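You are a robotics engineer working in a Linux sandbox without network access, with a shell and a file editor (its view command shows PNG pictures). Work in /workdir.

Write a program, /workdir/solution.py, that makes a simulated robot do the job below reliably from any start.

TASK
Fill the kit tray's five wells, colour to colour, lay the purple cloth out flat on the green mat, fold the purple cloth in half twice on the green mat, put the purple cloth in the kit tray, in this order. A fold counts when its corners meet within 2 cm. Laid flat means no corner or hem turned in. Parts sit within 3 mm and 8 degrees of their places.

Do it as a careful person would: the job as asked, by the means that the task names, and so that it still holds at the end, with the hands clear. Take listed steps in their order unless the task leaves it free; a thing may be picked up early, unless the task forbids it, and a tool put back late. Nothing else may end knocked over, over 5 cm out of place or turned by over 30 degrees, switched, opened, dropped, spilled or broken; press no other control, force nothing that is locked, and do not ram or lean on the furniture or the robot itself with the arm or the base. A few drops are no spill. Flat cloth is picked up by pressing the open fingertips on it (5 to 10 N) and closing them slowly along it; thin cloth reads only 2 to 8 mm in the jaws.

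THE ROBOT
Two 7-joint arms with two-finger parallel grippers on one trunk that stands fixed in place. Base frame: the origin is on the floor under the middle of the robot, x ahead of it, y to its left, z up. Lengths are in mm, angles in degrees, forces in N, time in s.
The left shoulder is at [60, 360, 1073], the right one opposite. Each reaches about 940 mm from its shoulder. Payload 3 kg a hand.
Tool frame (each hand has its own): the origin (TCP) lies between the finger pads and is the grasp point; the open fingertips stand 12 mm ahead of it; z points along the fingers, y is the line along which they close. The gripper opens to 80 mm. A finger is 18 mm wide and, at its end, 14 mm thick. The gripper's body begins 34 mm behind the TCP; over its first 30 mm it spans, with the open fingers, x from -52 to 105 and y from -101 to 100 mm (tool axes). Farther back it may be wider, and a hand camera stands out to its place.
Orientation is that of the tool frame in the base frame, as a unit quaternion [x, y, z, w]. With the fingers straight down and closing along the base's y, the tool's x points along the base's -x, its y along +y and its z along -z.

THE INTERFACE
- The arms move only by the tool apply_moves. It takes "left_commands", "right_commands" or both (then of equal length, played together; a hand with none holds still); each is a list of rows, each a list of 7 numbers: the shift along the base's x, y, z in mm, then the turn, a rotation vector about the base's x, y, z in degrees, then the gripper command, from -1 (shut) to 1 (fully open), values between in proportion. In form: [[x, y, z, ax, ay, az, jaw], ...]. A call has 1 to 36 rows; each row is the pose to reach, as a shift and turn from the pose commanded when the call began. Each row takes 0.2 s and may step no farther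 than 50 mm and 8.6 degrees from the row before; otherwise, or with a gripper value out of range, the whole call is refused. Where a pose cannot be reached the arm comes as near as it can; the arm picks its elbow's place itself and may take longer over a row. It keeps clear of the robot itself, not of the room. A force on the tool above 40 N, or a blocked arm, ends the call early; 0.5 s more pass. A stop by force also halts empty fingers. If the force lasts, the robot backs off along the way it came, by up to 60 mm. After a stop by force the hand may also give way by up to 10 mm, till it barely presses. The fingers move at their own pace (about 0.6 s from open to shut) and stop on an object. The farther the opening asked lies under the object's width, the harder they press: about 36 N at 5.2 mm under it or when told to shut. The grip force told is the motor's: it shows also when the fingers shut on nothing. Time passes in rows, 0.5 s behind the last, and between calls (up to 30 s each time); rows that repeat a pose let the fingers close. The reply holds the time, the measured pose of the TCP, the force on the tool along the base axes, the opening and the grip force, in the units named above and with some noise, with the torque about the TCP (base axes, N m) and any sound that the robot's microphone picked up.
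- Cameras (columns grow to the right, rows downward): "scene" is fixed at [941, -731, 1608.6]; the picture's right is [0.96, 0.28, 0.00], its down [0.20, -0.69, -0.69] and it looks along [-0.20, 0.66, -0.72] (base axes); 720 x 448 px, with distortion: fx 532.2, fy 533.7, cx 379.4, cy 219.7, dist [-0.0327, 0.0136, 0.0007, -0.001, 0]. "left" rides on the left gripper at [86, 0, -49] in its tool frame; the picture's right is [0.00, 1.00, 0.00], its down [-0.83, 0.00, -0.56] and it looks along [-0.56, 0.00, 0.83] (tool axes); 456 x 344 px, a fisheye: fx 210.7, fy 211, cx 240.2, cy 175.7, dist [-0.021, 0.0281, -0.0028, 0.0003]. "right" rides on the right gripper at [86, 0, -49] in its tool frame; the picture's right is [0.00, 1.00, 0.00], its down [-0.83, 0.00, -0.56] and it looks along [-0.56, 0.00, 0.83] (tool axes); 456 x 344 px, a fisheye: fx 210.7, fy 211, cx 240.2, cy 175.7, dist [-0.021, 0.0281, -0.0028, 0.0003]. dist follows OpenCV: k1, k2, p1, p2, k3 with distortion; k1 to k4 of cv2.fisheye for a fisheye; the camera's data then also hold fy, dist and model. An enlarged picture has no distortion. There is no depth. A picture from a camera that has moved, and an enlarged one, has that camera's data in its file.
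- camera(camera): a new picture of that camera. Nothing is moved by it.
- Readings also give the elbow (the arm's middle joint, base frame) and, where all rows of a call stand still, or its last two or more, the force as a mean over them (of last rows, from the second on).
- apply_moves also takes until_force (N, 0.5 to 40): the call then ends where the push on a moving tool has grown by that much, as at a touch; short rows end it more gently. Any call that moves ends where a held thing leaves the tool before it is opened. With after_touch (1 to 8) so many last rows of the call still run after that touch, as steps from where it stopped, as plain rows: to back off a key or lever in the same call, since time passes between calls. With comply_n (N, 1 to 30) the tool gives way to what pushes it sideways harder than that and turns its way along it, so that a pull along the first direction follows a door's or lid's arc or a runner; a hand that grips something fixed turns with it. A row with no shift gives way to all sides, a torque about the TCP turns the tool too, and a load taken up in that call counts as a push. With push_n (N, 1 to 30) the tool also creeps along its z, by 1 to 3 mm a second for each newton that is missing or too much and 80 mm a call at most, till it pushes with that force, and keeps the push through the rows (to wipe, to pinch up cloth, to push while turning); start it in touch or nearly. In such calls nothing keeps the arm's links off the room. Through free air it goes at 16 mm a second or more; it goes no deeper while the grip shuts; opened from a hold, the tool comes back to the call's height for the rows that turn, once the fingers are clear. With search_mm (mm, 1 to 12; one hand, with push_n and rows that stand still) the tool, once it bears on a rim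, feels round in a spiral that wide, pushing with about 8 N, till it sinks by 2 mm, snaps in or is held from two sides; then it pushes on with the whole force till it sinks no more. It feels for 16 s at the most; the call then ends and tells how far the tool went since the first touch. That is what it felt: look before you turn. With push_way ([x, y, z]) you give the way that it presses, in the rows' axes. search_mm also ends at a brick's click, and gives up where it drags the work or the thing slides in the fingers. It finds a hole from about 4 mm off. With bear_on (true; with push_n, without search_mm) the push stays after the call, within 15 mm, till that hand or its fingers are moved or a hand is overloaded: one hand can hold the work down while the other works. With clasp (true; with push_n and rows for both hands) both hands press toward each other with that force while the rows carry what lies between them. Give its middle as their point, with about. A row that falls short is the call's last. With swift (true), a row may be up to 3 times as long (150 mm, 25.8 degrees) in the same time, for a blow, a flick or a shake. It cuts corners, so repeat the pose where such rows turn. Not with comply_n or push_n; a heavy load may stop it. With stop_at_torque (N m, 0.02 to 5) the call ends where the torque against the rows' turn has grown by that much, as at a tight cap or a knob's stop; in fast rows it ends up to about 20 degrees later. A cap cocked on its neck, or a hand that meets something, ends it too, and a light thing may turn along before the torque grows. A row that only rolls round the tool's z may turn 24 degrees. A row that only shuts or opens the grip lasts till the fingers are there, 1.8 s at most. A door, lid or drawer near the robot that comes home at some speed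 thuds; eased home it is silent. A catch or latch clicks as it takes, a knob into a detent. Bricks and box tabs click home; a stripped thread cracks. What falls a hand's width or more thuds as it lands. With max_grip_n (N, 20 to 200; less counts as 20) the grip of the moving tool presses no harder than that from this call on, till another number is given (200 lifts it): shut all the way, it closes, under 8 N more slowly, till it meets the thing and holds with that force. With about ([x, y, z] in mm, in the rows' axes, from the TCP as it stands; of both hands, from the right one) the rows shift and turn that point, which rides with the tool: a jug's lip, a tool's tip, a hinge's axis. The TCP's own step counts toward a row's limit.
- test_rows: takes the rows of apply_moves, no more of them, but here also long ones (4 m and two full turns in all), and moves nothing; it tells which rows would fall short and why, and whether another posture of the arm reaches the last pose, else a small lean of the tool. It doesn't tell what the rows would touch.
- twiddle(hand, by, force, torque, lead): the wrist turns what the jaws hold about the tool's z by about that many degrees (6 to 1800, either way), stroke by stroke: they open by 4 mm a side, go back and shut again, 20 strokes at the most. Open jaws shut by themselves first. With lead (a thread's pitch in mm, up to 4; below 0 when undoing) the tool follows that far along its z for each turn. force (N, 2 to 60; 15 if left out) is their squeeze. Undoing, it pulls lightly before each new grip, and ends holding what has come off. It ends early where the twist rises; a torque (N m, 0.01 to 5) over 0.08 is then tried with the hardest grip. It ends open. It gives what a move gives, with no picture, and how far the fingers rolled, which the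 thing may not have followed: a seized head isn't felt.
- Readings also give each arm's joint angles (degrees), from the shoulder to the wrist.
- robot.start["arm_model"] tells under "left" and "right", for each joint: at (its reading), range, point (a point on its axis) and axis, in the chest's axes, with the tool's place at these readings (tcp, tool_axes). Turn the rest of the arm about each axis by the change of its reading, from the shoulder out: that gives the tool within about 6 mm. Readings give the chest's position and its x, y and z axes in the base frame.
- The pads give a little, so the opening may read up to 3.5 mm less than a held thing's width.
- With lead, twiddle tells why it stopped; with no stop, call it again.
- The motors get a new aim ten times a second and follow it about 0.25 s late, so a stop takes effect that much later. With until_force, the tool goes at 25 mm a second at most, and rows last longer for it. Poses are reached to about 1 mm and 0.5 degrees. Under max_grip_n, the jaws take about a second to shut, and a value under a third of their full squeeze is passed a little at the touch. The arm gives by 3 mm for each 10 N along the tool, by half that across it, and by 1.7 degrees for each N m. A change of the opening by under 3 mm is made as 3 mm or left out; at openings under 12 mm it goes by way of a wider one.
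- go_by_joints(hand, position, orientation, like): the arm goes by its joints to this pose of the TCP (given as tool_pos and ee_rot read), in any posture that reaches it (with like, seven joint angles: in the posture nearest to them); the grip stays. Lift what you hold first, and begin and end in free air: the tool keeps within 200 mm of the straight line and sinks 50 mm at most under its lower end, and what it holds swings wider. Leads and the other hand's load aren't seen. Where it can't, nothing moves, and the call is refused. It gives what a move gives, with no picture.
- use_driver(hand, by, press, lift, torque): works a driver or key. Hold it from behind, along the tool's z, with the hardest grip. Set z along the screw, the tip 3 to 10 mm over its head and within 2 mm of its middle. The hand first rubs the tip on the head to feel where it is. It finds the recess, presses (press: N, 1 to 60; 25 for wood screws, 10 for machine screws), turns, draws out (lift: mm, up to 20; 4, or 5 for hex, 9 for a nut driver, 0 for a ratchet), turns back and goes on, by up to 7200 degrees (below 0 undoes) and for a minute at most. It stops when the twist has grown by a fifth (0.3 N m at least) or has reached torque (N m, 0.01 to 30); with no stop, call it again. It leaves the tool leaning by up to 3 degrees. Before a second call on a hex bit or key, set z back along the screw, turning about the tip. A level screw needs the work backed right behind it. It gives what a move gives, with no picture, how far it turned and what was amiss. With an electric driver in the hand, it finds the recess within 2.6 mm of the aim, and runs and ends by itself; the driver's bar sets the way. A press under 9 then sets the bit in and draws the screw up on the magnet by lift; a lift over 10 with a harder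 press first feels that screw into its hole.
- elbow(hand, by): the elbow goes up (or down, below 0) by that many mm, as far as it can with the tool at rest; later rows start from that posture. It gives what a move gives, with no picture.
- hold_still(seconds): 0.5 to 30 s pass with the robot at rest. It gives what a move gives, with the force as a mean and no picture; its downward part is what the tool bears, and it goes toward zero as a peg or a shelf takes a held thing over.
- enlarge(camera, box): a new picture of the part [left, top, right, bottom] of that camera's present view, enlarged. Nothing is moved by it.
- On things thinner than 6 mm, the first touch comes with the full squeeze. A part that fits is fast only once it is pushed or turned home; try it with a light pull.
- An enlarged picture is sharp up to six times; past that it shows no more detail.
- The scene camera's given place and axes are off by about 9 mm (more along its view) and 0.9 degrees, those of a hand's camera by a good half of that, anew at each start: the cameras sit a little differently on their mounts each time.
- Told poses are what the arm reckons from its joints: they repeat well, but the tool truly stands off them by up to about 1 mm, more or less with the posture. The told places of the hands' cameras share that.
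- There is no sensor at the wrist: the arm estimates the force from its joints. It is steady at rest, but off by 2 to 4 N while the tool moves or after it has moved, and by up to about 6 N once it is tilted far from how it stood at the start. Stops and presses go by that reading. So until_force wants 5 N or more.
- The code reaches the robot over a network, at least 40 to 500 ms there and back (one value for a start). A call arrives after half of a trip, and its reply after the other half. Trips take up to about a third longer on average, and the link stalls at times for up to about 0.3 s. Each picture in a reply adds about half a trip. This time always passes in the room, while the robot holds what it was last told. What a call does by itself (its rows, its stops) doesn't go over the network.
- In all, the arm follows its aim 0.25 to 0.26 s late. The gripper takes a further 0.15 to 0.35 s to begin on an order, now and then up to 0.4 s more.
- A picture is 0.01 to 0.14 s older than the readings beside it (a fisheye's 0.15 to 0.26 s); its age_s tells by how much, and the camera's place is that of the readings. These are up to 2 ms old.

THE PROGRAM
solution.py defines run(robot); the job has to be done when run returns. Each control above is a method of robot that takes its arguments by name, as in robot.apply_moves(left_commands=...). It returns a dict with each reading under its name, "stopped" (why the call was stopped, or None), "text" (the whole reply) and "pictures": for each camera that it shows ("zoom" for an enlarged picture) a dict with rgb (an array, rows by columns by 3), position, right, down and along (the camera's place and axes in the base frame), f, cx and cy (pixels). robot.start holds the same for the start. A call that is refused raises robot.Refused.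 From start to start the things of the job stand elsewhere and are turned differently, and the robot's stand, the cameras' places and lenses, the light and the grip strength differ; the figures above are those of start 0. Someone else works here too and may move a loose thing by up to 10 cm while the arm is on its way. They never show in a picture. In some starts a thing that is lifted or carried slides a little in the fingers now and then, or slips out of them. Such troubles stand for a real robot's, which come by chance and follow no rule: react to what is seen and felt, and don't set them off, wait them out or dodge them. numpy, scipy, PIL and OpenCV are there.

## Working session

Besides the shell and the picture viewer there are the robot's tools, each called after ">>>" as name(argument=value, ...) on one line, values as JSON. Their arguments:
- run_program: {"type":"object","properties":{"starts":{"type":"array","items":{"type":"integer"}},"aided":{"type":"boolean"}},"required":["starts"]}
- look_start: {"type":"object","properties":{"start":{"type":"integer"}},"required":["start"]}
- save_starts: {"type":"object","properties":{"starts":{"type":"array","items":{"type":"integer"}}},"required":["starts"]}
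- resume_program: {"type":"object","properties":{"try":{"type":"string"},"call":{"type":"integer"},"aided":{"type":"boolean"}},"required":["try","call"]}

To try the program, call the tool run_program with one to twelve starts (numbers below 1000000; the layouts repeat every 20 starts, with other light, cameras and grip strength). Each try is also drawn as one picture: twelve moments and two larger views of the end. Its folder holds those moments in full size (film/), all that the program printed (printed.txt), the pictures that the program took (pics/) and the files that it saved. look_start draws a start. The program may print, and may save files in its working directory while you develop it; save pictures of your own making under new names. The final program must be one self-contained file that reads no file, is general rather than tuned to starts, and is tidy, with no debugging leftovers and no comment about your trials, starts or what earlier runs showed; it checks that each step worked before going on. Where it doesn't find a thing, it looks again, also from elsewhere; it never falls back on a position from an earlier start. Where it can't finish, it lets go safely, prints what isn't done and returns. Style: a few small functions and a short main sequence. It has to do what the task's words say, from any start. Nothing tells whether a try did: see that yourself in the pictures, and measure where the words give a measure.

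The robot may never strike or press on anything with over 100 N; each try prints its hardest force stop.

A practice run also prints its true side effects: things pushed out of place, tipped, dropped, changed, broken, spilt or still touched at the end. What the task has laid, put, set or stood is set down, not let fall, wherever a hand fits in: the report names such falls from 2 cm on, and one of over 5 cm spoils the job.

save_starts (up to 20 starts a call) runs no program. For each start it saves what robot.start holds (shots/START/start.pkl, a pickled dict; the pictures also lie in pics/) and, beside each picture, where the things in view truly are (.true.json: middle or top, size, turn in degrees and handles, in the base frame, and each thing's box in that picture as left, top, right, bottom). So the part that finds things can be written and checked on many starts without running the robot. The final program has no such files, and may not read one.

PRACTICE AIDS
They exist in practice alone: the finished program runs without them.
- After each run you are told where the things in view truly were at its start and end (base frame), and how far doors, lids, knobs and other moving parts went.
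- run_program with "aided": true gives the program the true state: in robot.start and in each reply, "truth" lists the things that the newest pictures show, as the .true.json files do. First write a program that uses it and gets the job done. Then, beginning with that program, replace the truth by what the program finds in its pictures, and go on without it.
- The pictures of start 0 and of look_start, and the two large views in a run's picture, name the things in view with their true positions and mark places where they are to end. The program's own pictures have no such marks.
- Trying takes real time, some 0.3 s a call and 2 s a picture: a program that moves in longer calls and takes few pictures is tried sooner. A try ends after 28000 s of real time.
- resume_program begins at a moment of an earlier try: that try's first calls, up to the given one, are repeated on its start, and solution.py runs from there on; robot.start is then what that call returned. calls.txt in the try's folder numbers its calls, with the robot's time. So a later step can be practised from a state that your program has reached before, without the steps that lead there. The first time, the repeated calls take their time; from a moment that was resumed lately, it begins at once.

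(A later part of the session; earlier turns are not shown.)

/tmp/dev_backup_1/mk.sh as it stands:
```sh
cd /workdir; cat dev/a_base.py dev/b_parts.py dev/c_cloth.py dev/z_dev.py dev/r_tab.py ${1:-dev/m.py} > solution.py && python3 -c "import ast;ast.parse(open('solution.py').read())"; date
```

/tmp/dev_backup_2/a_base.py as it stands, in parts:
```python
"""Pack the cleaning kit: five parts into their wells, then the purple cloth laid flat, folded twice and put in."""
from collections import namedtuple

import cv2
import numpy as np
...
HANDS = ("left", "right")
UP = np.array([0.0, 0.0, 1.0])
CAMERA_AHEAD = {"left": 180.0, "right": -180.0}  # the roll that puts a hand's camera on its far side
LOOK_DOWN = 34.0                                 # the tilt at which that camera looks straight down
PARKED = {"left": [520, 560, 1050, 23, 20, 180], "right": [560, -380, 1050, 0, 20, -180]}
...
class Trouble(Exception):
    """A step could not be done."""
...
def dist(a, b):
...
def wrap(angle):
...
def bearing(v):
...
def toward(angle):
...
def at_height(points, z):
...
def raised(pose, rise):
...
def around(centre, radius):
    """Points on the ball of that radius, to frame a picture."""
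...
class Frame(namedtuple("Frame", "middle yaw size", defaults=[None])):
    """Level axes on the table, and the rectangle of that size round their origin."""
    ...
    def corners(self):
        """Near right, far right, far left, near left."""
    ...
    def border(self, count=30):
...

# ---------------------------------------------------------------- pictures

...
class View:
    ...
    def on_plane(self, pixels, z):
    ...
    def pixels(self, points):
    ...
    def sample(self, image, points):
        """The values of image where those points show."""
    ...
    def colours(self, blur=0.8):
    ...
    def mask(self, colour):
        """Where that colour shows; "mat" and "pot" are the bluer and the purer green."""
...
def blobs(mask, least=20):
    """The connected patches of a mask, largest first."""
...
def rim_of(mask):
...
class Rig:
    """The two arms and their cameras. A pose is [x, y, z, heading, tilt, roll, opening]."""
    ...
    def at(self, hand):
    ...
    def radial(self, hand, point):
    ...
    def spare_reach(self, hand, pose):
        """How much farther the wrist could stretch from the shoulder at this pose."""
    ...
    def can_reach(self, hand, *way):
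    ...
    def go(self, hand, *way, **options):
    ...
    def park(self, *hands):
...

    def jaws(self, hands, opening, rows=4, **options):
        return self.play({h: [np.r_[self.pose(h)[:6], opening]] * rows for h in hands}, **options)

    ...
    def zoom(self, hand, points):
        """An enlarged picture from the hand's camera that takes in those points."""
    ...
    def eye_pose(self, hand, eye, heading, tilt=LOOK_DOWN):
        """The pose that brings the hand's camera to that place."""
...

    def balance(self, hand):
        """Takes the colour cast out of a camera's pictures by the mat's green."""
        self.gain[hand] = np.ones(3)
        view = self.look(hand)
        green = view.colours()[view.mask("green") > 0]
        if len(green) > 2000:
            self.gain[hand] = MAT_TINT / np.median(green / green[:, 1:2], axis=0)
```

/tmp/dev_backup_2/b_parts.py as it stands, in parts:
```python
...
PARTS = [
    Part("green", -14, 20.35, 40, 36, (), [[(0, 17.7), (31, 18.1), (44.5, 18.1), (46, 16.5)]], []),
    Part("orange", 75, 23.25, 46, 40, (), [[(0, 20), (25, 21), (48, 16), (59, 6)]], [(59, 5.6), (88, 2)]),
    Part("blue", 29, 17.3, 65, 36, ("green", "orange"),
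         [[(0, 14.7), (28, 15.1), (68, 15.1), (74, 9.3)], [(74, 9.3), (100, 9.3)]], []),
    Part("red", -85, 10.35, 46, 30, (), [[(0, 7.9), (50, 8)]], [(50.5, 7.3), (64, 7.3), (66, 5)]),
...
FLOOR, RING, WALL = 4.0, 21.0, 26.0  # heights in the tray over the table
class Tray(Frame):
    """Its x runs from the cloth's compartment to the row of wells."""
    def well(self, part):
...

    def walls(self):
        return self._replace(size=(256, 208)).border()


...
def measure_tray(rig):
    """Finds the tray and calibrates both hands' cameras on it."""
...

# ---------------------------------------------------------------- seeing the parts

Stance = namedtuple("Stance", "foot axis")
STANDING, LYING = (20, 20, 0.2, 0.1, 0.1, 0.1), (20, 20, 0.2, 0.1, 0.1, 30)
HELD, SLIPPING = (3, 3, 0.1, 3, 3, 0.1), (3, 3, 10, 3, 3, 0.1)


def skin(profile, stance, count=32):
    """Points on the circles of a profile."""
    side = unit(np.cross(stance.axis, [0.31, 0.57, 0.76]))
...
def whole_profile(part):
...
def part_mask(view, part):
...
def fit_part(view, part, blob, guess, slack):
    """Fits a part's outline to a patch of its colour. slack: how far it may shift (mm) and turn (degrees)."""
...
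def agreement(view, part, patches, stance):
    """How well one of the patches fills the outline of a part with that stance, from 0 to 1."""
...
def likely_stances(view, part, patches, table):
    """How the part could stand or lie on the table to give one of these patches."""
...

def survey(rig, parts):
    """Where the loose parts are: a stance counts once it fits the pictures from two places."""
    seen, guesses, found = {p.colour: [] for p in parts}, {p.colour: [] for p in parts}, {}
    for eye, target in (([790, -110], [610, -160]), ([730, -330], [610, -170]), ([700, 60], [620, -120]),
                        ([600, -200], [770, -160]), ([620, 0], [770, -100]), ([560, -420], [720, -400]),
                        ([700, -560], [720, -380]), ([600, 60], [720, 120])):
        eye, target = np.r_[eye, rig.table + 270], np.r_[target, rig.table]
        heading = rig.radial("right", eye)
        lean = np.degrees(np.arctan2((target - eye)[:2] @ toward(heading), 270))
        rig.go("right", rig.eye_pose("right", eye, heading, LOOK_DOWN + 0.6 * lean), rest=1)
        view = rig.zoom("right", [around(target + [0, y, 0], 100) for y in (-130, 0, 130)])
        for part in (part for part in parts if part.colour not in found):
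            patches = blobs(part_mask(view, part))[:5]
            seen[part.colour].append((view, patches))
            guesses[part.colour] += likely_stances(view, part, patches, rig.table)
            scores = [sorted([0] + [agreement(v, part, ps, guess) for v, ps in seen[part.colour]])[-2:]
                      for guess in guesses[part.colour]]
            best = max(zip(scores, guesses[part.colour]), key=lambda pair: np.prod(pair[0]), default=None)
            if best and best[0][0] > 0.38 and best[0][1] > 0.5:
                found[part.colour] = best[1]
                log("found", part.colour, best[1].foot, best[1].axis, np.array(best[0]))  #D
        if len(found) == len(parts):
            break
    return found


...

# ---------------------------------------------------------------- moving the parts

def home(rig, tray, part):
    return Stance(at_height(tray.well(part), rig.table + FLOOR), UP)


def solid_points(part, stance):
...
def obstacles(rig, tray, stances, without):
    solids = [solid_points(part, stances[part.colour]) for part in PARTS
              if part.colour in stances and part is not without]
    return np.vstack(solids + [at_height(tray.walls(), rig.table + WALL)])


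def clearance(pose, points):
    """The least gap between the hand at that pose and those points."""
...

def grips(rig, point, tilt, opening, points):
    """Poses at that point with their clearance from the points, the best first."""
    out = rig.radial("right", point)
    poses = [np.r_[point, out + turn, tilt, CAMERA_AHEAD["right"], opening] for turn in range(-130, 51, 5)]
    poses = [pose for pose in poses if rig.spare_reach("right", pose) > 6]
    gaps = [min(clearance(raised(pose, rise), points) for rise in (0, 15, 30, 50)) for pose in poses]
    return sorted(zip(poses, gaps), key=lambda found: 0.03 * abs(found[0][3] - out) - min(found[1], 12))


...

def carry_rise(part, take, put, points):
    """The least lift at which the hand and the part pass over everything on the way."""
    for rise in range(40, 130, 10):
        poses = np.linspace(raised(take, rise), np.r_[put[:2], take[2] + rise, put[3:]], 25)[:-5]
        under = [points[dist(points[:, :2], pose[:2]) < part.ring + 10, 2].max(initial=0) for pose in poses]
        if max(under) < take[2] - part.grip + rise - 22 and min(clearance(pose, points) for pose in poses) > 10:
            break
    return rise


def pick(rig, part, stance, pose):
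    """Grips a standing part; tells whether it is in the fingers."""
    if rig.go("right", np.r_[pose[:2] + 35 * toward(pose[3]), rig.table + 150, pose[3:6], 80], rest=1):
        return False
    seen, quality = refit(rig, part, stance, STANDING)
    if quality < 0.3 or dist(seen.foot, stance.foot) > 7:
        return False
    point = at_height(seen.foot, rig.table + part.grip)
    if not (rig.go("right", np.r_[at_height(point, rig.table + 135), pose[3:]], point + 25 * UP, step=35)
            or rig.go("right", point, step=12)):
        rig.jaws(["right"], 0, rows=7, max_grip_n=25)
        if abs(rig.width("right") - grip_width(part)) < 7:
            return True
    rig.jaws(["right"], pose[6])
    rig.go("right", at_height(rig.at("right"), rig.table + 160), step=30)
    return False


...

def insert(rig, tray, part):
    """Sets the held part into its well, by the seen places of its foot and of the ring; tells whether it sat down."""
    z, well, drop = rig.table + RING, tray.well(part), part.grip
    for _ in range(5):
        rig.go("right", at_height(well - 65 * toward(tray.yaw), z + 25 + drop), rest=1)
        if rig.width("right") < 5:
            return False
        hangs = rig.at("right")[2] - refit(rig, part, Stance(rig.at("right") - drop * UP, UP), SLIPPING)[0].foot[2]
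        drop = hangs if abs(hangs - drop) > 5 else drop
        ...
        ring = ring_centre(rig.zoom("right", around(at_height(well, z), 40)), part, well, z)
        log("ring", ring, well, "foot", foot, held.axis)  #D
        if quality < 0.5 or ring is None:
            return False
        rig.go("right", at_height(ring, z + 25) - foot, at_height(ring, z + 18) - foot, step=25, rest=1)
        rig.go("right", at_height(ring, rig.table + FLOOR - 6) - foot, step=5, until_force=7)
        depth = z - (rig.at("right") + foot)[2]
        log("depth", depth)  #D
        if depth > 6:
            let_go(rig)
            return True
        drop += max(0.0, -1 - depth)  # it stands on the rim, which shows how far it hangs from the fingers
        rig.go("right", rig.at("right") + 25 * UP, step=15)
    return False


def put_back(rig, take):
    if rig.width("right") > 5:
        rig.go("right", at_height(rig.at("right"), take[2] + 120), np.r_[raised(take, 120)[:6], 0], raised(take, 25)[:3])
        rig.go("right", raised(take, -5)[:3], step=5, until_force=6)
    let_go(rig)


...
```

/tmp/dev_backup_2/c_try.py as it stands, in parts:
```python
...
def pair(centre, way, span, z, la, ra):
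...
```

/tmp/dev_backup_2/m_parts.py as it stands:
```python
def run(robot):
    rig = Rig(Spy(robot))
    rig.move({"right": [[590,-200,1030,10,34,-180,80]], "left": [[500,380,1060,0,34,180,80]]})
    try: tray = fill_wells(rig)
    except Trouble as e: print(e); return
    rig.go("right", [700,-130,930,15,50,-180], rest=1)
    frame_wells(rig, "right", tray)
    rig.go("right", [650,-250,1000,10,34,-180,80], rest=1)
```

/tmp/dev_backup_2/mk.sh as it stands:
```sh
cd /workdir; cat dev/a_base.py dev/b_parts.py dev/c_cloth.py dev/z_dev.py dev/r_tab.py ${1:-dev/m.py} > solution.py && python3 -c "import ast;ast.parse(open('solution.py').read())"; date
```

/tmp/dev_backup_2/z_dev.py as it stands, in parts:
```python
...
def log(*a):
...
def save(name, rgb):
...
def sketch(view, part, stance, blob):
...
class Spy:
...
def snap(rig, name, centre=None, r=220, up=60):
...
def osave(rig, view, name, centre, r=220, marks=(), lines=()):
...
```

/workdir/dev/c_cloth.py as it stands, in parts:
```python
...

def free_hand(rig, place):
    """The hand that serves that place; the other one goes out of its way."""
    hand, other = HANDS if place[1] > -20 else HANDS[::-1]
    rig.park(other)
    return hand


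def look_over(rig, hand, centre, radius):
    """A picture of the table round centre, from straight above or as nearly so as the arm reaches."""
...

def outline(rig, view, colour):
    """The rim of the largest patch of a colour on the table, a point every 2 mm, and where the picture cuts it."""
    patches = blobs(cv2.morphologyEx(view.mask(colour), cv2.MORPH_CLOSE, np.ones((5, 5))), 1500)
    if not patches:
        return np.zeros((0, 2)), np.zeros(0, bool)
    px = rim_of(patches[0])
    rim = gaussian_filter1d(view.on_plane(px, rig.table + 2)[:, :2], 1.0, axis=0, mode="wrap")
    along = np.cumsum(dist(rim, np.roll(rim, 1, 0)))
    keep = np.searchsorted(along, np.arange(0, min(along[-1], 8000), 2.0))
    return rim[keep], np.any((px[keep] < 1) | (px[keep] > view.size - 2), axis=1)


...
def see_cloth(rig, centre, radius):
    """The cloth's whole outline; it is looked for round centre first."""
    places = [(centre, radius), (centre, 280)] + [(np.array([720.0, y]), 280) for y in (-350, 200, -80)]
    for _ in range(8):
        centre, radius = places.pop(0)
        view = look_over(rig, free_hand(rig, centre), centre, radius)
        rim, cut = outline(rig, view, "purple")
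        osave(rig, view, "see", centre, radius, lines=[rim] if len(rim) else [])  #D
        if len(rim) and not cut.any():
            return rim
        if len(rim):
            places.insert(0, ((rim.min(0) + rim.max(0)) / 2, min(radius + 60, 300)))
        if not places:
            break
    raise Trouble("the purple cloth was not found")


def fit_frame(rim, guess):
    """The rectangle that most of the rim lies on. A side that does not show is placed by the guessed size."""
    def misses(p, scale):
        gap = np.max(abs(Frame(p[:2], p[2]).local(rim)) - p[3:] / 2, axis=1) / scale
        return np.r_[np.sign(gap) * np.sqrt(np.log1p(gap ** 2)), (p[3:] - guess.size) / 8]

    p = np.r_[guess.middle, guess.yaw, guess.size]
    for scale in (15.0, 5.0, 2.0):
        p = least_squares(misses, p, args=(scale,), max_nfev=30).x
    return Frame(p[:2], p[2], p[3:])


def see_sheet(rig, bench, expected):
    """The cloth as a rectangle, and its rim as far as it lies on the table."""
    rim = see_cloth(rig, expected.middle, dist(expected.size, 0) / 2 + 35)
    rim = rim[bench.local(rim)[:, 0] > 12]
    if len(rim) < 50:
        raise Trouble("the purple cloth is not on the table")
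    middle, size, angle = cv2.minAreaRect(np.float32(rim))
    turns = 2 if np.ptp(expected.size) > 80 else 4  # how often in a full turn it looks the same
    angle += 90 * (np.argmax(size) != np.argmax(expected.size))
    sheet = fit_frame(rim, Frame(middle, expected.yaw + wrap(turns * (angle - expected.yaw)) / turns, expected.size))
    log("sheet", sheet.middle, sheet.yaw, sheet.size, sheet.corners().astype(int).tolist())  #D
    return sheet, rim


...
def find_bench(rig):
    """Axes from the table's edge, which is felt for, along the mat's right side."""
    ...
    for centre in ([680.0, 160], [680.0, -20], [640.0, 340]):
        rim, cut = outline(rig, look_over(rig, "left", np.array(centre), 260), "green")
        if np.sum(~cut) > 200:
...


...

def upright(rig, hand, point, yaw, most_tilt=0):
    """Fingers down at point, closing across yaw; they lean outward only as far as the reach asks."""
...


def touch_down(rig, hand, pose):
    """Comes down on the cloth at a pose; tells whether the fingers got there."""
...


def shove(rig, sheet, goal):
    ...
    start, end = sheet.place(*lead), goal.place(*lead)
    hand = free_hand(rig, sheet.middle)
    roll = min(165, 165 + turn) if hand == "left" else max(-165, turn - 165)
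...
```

```bash
cd /workdir && cp -r dev /tmp/dev_backup_3 && python3 - <<'EOF'
A = open('dev/a_base.py').read(); B = open('dev/b_parts.py').read(); C = open('dev/c_cloth.py').read()
def take(s, a, b):
    i = s.index(a); j = s.index(b, i)
    return s[:i] + s[j:], s[i:j]
def put(s, a, b, new):
    i = s.index(a); j = s.index(b, i) if b else len(s)
    return s[:i] + new + s[j:]
def rep(s, a, b):
    assert s.count(a) == 1, (s.count(a), a)
    return s.replace(a, b)

# ---- base: shared helpers move up
C, fit = take(C, 'def fit_frame(', 'def see_sheet(')
A = rep(A, '# ---------------------------------------------------------------- pictures', fit + '''def rectangle(rim, expected):
    """The rectangle on a rim, in the turn that is nearest to the expected one."""
    middle, size, angle = cv2.minAreaRect(np.float32(rim))
    turns = 2 if np.ptp(expected.size) > 40 else 4  # how often in a full turn it looks the same
    angle += 90 * (np.argmax(size) != np.argmax(expected.size))
    return fit_frame(rim, Frame(middle, expected.yaw + wrap(turns * (angle - expected.yaw)) / turns, expected.size))


# ---------------------------------------------------------------- pictures''')
C = put(C, '    middle, size, angle = cv2.minAreaRect', '    log("sheet"', '    sheet = rectangle(rim, expected)\n')
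C, _ = take(C, 'def free_hand(', 'def outline(')
C, _ = take(C, 'def upright(', 'def touch_down(')
A = rep(A, '''    def jaws(self''', '''    def free_hand(self, place):
        """The hand that serves that place; the other one goes out of its way."""
        hand, other = HANDS if place[1] > -20 else HANDS[::-1]
        self.park(other)
        return hand

    def upright(self, hand, point, yaw, most_tilt=0):
        """Fingers down at point, closing across yaw; they lean outward only as far as the reach asks."""
        out = self.radial(hand, point)
        roll = wrap(out - yaw - 0.3 * CAMERA_AHEAD[hand]) + 0.3 * CAMERA_AHEAD[hand]
        tilts = (t for t in range(0, most_tilt, 2) if self.spare_reach(hand, np.r_[point, out, t, 0]) > 15)
        return np.r_[point, out, next(tilts, most_tilt), roll]

    def jaws(self''')
A = rep(A, '''    def balance(self''', '''    def look_over(self, hand, centre, radius):
        """A picture of the table round centre, from straight above or as nearly so as the arm reaches."""
        out = self.radial(hand, centre)
        pose = self.eye_pose(hand, at_height(centre, self.table + max(270, 1.55 * radius)), out, 20)
        pose[:2] += 1.2 * min(0, self.spare_reach(hand, pose) - 20) * toward(out)
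        self.go(hand, np.r_[pose, 80], rest=1)
        return self.zoom(hand, at_height(centre + radius * toward(np.arange(0, 360, 45)), self.table))

    def balance(self''')
C = C.replace('look_over(rig, free_hand(rig, centre), ', 'rig.look_over(rig.free_hand(centre), ').replace('look_over(rig, "left"', 'rig.look_over("left"')
C = C.replace('free_hand(rig, sheet', 'rig.free_hand(sheet').replace('upright(rig, hand', 'rig.upright(hand')

# ---- tray check
B = rep(B, '''    def walls(self):
        return self._replace(size=(256, 208)).border()
''', '''    def box(self):
        return Frame(self.middle, self.yaw, np.array([256.0, 208.0]))
''')
B = rep(B, 'tray.walls()', 'tray.box().border()')
B = rep(B, '''# ---------------------------------------------------------------- seeing the parts''', '''def inspect_tray(rig, tray):
    """Where the tray stands now, by its dark outline, and the parts that show in their wells."""
    rig.park("left")
    eye = at_height(tray.middle - 110 * toward(rig.radial("right", tray.middle)), rig.table + 320)
    rig.go("right", np.r_[rig.eye_pose("right", eye, rig.radial("right", eye), LOOK_DOWN + 15), 80], rest=1)
    view = rig.zoom("right", around(at_height(tray.middle, rig.table), 220))
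    brightness = view.colours().max(2)
    for patch in blobs(np.uint8(brightness < 0.55 * np.percentile(brightness, 75)), 5000):
        rim = view.on_plane(rim_of(patch), rig.table + WALL)[:, :2]
        box = rectangle(rim, tray.box())
        fits = np.mean(dist(box.border()[:, None], rim).min(1) < 3) > 0.6 and np.all(abs(box.size - tray.box().size) < 9)
        log("tray", box.middle - tray.middle, box.yaw - tray.yaw, box.size, np.mean(dist(box.border()[:, None], rim).min(1) < 3))  #D
        if fits and dist(box.corners(), tray.box().corners()).min() > 6:
            tray = Tray(box.middle, box.yaw)
    bodies = [at_height(tray.well(part), rig.table + FLOOR) + np.outer(range(30, 42), UP) for part in PARTS]
    log("wells", [view.sample(part_mask(view, part), body).mean() for part, body in zip(PARTS, bodies)]); save("tray", np.array(view.pic["rgb"]))  #D
    return tray, [part for part, body in zip(PARTS, bodies) if view.sample(part_mask(view, part), body).mean() > 0.7]


# ---------------------------------------------------------------- seeing the parts''')

# ---- survey
B = put(B, 'def survey(', '# ---------------------------------------------------------------- moving the parts', '''def lies(stance):
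    return stance.axis[2] < 0.5


def top_cue(view, part, stance):
    """How much the end of a lying part that is taken for its top looks it: a dark tip, or a cap of deeper colour."""
    rgb = np.log(view.colours())

    def tone(low, high, aside=0):
        points = stance.foot + np.outer(np.linspace(low, high, 9), stance.axis) + aside * np.cross(UP, stance.axis)
        return np.array([view.sample(rgb[..., k], points) for k in range(3)])

    length = whole_profile(part)[-1, 0]
    if part.top:
        tip = part.top[0][0] + 3, length - 3
        return min(abs(tone(*tip) - tone(*tip, aside)).mean() for aside in (-18, 18))
    return np.ptp(tone(length - 9, length - 3), axis=0).mean() - np.ptp(tone(3, 12), axis=0).mean()


def refit(rig, part, guess, slack):
    """A close look at a part that is thought to have that stance, and how well it agrees."""
    view = rig.zoom("right", [around(guess.foot + h * guess.axis, r + 12) for h, r in whole_profile(part)])
    wanted = np.zeros(view.size[::-1], np.uint8)
    cv2.fillConvexPoly(wanted, cv2.convexHull(np.int32(view.pixels(skin(whole_profile(part), guess)))), 1)
    blob = max(blobs(part_mask(view, part)), key=lambda b: np.sum(b & wanted), default=None)
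    if blob is None or not np.any(blob & wanted):
        return guess, 0.0
    stance = fit_part(view, part, blob, guess, slack)
    log("refit", part.colour, stance.foot - guess.foot, stance.axis, agreement(view, part, [blob], stance), top_cue(view, part, stance) if slack == LYING else ""); sketch(view, part, stance, blob)  #D
    return stance, agreement(view, part, [blob], stance) + (top_cue(view, part, stance) if slack == LYING else 0)


def examine(rig, part, stance):
    """A lying part's stance as seen from right above, which also tells its top from its foot."""
    length = part.pieces[-1][-1][0]
    rig.look_over("right", (stance.foot + length / 2 * stance.axis)[:2], 60)
    ways = stance, Stance(stance.foot + length * stance.axis, -stance.axis)
    return max((refit(rig, part, way, LYING) for way in ways), key=lambda fit: fit[1])[0]


def survey(rig, parts):
    """Where the loose parts are: a stance counts once it fits the pictures from two places."""
    seen, guesses, found = {p.colour: [] for p in parts}, {p.colour: [] for p in parts}, {}
    for height, (eye, target) in product((270, 235), VIEWPOINTS):
        heading = rig.radial("right", eye)
        lean = np.degrees(np.arctan2(np.subtract(target, eye) @ toward(heading), height))
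        pose = rig.eye_pose("right", np.r_[eye, rig.table + height], heading, LOOK_DOWN + 0.6 * lean)
        rig.go("right", np.r_[pose, 80], rest=1)
        view = rig.zoom("right", [around(np.r_[target, rig.table] + [0, y, 0], 100) for y in (-130, 0, 130)])
        for part in (part for part in parts if part.colour not in found):
            patches = blobs(part_mask(view, part))[:5]
            seen[part.colour].append((view, patches))
            guesses[part.colour] += likely_stances(view, part, patches, rig.table)
            scores = [sorted([0] + [agreement(v, part, ps, guess) for v, ps in seen[part.colour]])[-2:]
                      for guess in guesses[part.colour]]
            best = max(zip(scores, guesses[part.colour]), key=lambda pair: np.prod(pair[0]), default=None)
            if best and best[0][0] > 0.38 and best[0][1] > 0.5:
                found[part.colour] = best[1]
                log("found", part.colour, best[1].foot, best[1].axis, np.array(best[0]))  #D
        if len(found) == len(parts):
            break
    for part in parts:
        if part.colour in found and lies(found[part.colour]):
            found[part.colour] = examine(rig, part, found[part.colour])
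            log("lying", part.colour, *found[part.colour], part_truth(part))  #D
    return found


''')
B = rep(B, '''HELD, SLIPPING = (3, 3, 0.1, 3, 3, 0.1), (3, 3, 10, 3, 3, 0.1)
''', '''HELD, SLIPPING = (3, 3, 0.1, 3, 3, 0.1), (3, 3, 10, 3, 3, 0.1)
VIEWPOINTS = [([790, -110], [610, -160]), ([730, -330], [610, -170]), ([700, 60], [620, -120]),
              ([720, -30], [630, 110]), ([540, 130], [680, 100]), ([620, 0], [770, 0]), ([600, -200], [770, -160]),
              ([560, -420], [720, -400]), ([700, -560], [720, -380])]  # where the camera goes, and what it looks at
''')
A = rep(A, 'from collections import namedtuple\n', 'from collections import namedtuple\nfrom itertools import product\n')

# ---- moving
B = put(B, 'def grips(', 'def carry_rise(', '''def headroom(pose, points):
    return min(clearance(raised(pose, rise), points) for rise in (0, 15, 30, 50))


def grips(rig, point, tilt, opening, points):
    """Leaning poses at that point, the best first."""
    out = rig.radial("right", point)
    poses = [np.r_[point, out + turn, tilt, CAMERA_AHEAD["right"], opening] for turn in range(-130, 51, 5)]
    poses = [pose for pose in poses if rig.spare_reach("right", pose) > 6]
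    return sorted(poses, key=lambda pose: 0.03 * abs(pose[3] - out) - min(headroom(pose, points), 12))


def girth(part, height):
    """The width that the fingers meet at that height of a part."""
    heights, radii = whole_profile(part).T
    return 2 * np.interp(np.linspace(height - 12, height + 6, 7), heights, radii).max()


def plan_move(rig, tray, stances, part):
    """How to take a part and, if it stands, how to put it in its well."""
    stance, points = stances[part.colour], obstacles(rig, tray, stances, part)
    if lies(stance):
        point = at_height(stance.foot + WAIST * part.grip * stance.axis, max(stance.foot[2], rig.table + 15))
        takes = [np.r_[rig.upright("right", point, bearing(stance.axis) + flip, 20), girth(part, WAIST * part.grip) + 12]
                 for flip in (0, 180)]
        moves = [Move(headroom(take, points), part, take, None) for take in takes if -215 < take[5] < 105]
        return max(moves, key=lambda move: move.gap)
    width = girth(part, part.grip)
    puts = grips(rig, home(rig, tray, part).foot + part.grip * UP, part.tilt, width + 9, points)
    for take in grips(rig, stance.foot + part.grip * UP, part.tilt, width + 16, points)[:12]:
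        for put in puts[:5:2]:
            if rig.can_reach("right", raised(take, 100), take, raised(take, 100), raised(put, 60), put):
                return Move(headroom(take, points), part, take, put)
    return Move(-np.inf, part, None, None)


def first_clear(rig, tray, stances, parts):
    """The move of the first of those parts that the hand gets at freely; failing that, the least tight one."""
    moves = [Move(-np.inf, None, None, None)]
    for part in parts:
        if moves[-1].gap < 4:
            moves.append(plan_move(rig, tray, stances, part))
    return max(moves, key=lambda move: move.gap)


''')
B = rep(B, '''def home(rig''', '''Move = namedtuple("Move", "gap part take put")  # the hand's clearance at the part, and its poses there and at the well
WAIST = 0.6  # a lying part is first taken at this share of its grip height


def home(rig''')
B = put(B, 'def pick(', 'def insert(', '''def grasp(rig, pose, width):
    """Comes down to a pose and shuts the fingers; tells whether something that wide is in them."""
    if not rig.go("right", np.r_[at_height(pose, min(rig.at("right")[2], rig.table + 135)), pose[3:]], raised(pose, 25), step=35):
        rig.go("right", pose, step=8, until_force=9)
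    if dist(rig.at("right"), pose[:3]) < 7:
        rig.jaws(["right"], 0, rows=7, max_grip_n=25)
        if abs(rig.width("right") - width) < 7:
            return True
    rig.jaws(["right"], pose[6])
    rig.go("right", at_height(rig.at("right"), rig.table + 160), step=30)
    return False


def pick(rig, part, stance, pose):
    """Grips a standing part after a last close look; tells whether it is in the fingers."""
    if rig.go("right", np.r_[pose[:2] + 35 * toward(pose[3]), rig.table + 150, pose[3:6], 80], rest=1):
        return False
    seen, quality = refit(rig, part, stance, STANDING)
    return (quality > 0.3 and dist(seen.foot, stance.foot) < 7
            and grasp(rig, np.r_[at_height(seen.foot, rig.table + part.grip), pose[3:]], girth(part, part.grip)))


def let_go(rig):
    rig.jaws(["right"], rig.width("right") + 9)
    back = rig.at("right") + np.r_[-30 * toward(rig.angles["right"][0]), 50]
    rig.go("right", back, at_height(back, rig.table + 170), step=25)


def lower(rig, pose, top):
    """Carries the held part at the height top to a pose and lowers it till it touches; tells whether it did."""
    way = at_height(rig.at("right"), top), np.r_[at_height(pose, top), pose[3:6]], raised(pose, 25)[:3]
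    return (rig.width("right") > 5 and not rig.go("right", *way, step=30)
            and rig.go("right", raised(pose, -6)[:3], step=5, until_force=6) and rig.width("right") > 5)


''')
B = put(B, 'def put_back(', None, '''def bare_places(rig):
    """Places on the mat that have nothing near them, the nearest to the right arm first."""
    view = rig.look_over("right", np.array([670.0, 120.0]), 200)
    mat = cv2.morphologyEx(view.mask("mat"), cv2.MORPH_CLOSE, np.ones((9, 9)))
    places = np.mgrid[560:790:15, 0:250:15].reshape(2, -1).T
    places = places[view.sample(mat, at_height(places[:, None] + 42 * toward(np.arange(0, 360, 15)), rig.table)).min(1) > 0.5]
    osave(rig, view, "bare", [670, 120], 200, marks=places)  #D
    if not len(places):
        raise Trouble("there is no room on the mat to set a part down")
    return places[np.argsort(dist(places, rig.shoulder["right"][:2]))]


def seat(rig, tray, stances, move):
    """Takes a standing part to its well; where it will not go in, it is put back."""
    part, put = move.part, move.put
    if pick(rig, part, stances[part.colour], move.take):
        take = rig.pose("right")
        rise = carry_rise(part, take, put, obstacles(rig, tray, stances, part))
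        over = np.r_[put[:2] - 65 * toward(tray.yaw), take[2] + rise, put[3:6]]
        forced_drop(rig, part, take, rise, over)  #D
        if rig.go("right", raised(take, rise), over, step=30) or not insert(rig, tray, part):
            lower(rig, take, take[2] + max(rise, 70))
        let_go(rig)


def set_aside(rig, tray, stances, move):
    """Puts a standing part that is in the way far out on the mat."""
    part, points = move.part, obstacles(rig, tray, stances, move.part)
    poses = [np.r_[place, rig.table + part.grip, rig.radial("right", place), move.take[4:]] for place in bare_places(rig)]
    put = max((pose for pose in poses if rig.spare_reach("right", pose) > 25),
              key=lambda pose: pose[0] + 10 * min(headroom(pose, points), 12))
    log("aside", part.colour, put)  #D
    if pick(rig, part, stances[part.colour], move.take):
        lower(rig, put, put[2] + carry_rise(part, rig.pose("right"), put, points))
        let_go(rig)


def plan_righting(rig, part, place, heading):
    """Three poses at a place on the mat: over a part that lies along heading, leaning over its top, and with it upright."""
    height = max(16.0, whole_profile(part)[:, 1].max())
    neck = place + (1 - WAIST) * part.grip * toward(heading)
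    rest = [CAMERA_AHEAD["right"], girth(part, WAIST * part.grip) + 16]
    return (np.r_[place, rig.table + height, heading, 0, rest], np.r_[neck, rig.table + height, heading, -24, rest],
            np.r_[neck, rig.table + part.grip, heading, 66, rest])


def stand_up(rig, tray, stances, move):
    """Lays a fallen part on the mat, takes it anew from over its top and swings it upright."""
    part, take, points = move.part, move.take, obstacles(rig, tray, stances, move.part)
    plans = (plan_righting(rig, part, place, rig.radial("right", place) - turn)
             for place, turn in product(bare_places(rig), (60, 80)))
    for flat, leaning, upright in plans:
        if (all(headroom(pose, points) > 8 and rig.spare_reach("right", pose) > 10 for pose in (flat, leaning, upright))
                and rig.can_reach("right", raised(leaning, 90), leaning, raised(leaning, 90), raised(upright, 60), upright)):
            break
    else:
        raise Trouble(f"there is no room to stand the {part.colour} part up")
    lay = rig.upright("right", flat[:3], take[3] - take[5] + flat[3] - bearing(stances[part.colour].axis))
    log("righting", take, lay, leaning)  #D
    rig.go("right", np.r_[at_height(take, rig.table + 160), take[3:]])
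    if grasp(rig, take, girth(part, WAIST * part.grip)):
        laid = lower(rig, lay, rig.table + 135)
        rig.jaws(["right"], flat[6])
        rig.go("right", rig.at("right") + 80 * UP, step=25)
        if laid and grasp(rig, leaning, girth(part, part.grip)):
            lower(rig, upright, upright[2] + 45)
            snap(rig, "up", upright[:2], 120, 100)  #D
        let_go(rig)


def fill_wells(rig):
    """Seats one part after another, each time by a fresh look at the table. Gives the tray."""
    tray = measure_tray(rig)
    for _ in range(20):
        tray, seated = inspect_tray(rig, tray)
        todo = [part for part in PARTS if part not in seated]
        if not todo:
            return tray
        stances = {**survey(rig, todo), **{part.colour: home(rig, tray, part) for part in seated}}
        loose = [part for part in todo if part.colour in stances]
        waiting = [part for part in loose if not lies(stances[part.colour]) and any(p.colour in part.after for p in todo)]
        move = first_clear(rig, tray, stances, [part for part in loose if part not in waiting])
        log("plan", move.part and move.part.colour, move.take, move.gap, move.put)  #D
        if move.take is None:
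            break
        blockers = [part for part in waiting if headroom(move.take, solid_points(part, stances[part.colour])) < 2]
        aside = first_clear(rig, tray, stances, blockers)
        if aside.gap > 0:
            set_aside(rig, tray, stances, aside)
        elif move.gap < -5:
            break
        else:
            (stand_up if lies(stances[move.part.colour]) else seat)(rig, tray, stances, move)
    raise Trouble("these parts could not be found, got at or seated: " + ", ".join(part.colour for part in todo))
''')
B = rep(B, '''        if depth > 6:
            let_go(rig)
            return True''', '''        if depth > 6:
            return True''')
open('dev/a_base.py', 'w').write(A); open('dev/b_parts.py', 'w').write(B); open('dev/c_cloth.py', 'w').write(C)

Z = open('dev/z_dev.py').read()
Z += '''
NAMES = dict(green="gel pot", orange="air bulb", blue="pocket spray", red="lens pen", yellow="key brush")
def part_truth(part):
    t = _T.get(NAMES[part.colour]); return t and {k: v for k, v in t.items() if k not in ("name", "box", "size")}
DROPS = {}
def forced_drop(rig, part, take, rise, over):
    "rehearsal of the recovery: opens the fingers on the way"
    if part.colour in DROPS:
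        share, dz, lean = DROPS.pop(part.colour)
        p = raised(take, rise)[:6]; p = p + share * (over - p); p[2] += dz; p[4] += lean
        rig.go("right", raised(take, rise), p, step=30)
        rig.jaws(["right"], 80); rig.jaws(["right"], 0)
        log("DROPPED", part.colour, p)
'''
open('dev/z_dev.py', 'w').write(Z)
open('dev/m_parts.py', 'w').write('''def run(robot):
    rig = Rig(Spy(robot))
    DROPS.update({1: dict(red=(0.1, 0, 15)), 2: dict(blue=(0.1, 0, 15)), 3: dict(yellow=(0.0, 0, 20)), 4: dict(green=(0.8, 0, 25)),
                  5: dict(blue=(0.7, 0, 15), red=(0.7, 0, 15)), 6: dict(orange=(0.6, 0, 25), yellow=(0.7, 0, 15))}.get(START % 20, {}))
    log("DROPS", START, DROPS)
    rig.move({h: [np.r_[PARKED[h], 80]] for h in HANDS})
    try:
        tray = fill_wells(rig)
    except Trouble as e:
        print(e)
''')
EOF
cat > dev/names.py <<'EOF'
import ast, builtins, sys
src = open(sys.argv[1] if len(sys.argv) > 1 else '/workdir/solution.py').read()
t = ast.parse(src)
defined = set(dir(builtins)); top = set()
for n in ast.walk(t):
    if isinstance(n, (ast.FunctionDef, ast.ClassDef)): defined.add(n.name); top.add(n.name)
    elif isinstance(n, ast.Name) and isinstance(n.ctx, ast.Store): defined.add(n.id)
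    elif isinstance(n, ast.arg): defined.add(n.arg)
    elif isinstance(n, ast.alias): defined.add((n.asname or n.name).split('.')[0]); top.add((n.asname or n.name).split('.')[0])
    elif isinstance(n, ast.ExceptHandler) and n.name: defined.add(n.name)
used = {n.id for n in ast.walk(t) if isinstance(n, ast.Name) and isinstance(n.ctx, ast.Load)} | {n.attr for n in ast.walk(t) if isinstance(n, ast.Attribute)}
print('undefined', {n.id for n in ast.walk(t) if isinstance(n, ast.Name)} - defined, 'unused', top - used)
EOF
grep CWD runs/056_start5/log.txt; sh dev/mk.sh dev/m_parts.py; python3 dev/names.py
```

```text
CWD /workdir/runs/056_start5
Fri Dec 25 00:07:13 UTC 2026
undefined set() unused {'pack_cloth', '__init__', 'resume', 'run', '__getattr__', 'pickle'}
```

```bash
cd /workdir && python3 - <<'EOF'
B = open('dev/b_parts.py').read()
B = B.replace('''    way = at_height(rig.at("right"), top), np''', '''    rig.jaws(["right"], 0, rows=2)
    way = at_height(rig.at("right"), top), np''')
B = B.replace('rig.at("right") + 80 * UP, step=25)\n        if laid', 'rig.at("right") + 110 * UP, step=25)\n        if laid')
open('dev/b_parts.py', 'w').write(B)
EOF
sh dev/mk.sh dev/m_parts.py
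```

```text
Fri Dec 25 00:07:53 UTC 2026
```

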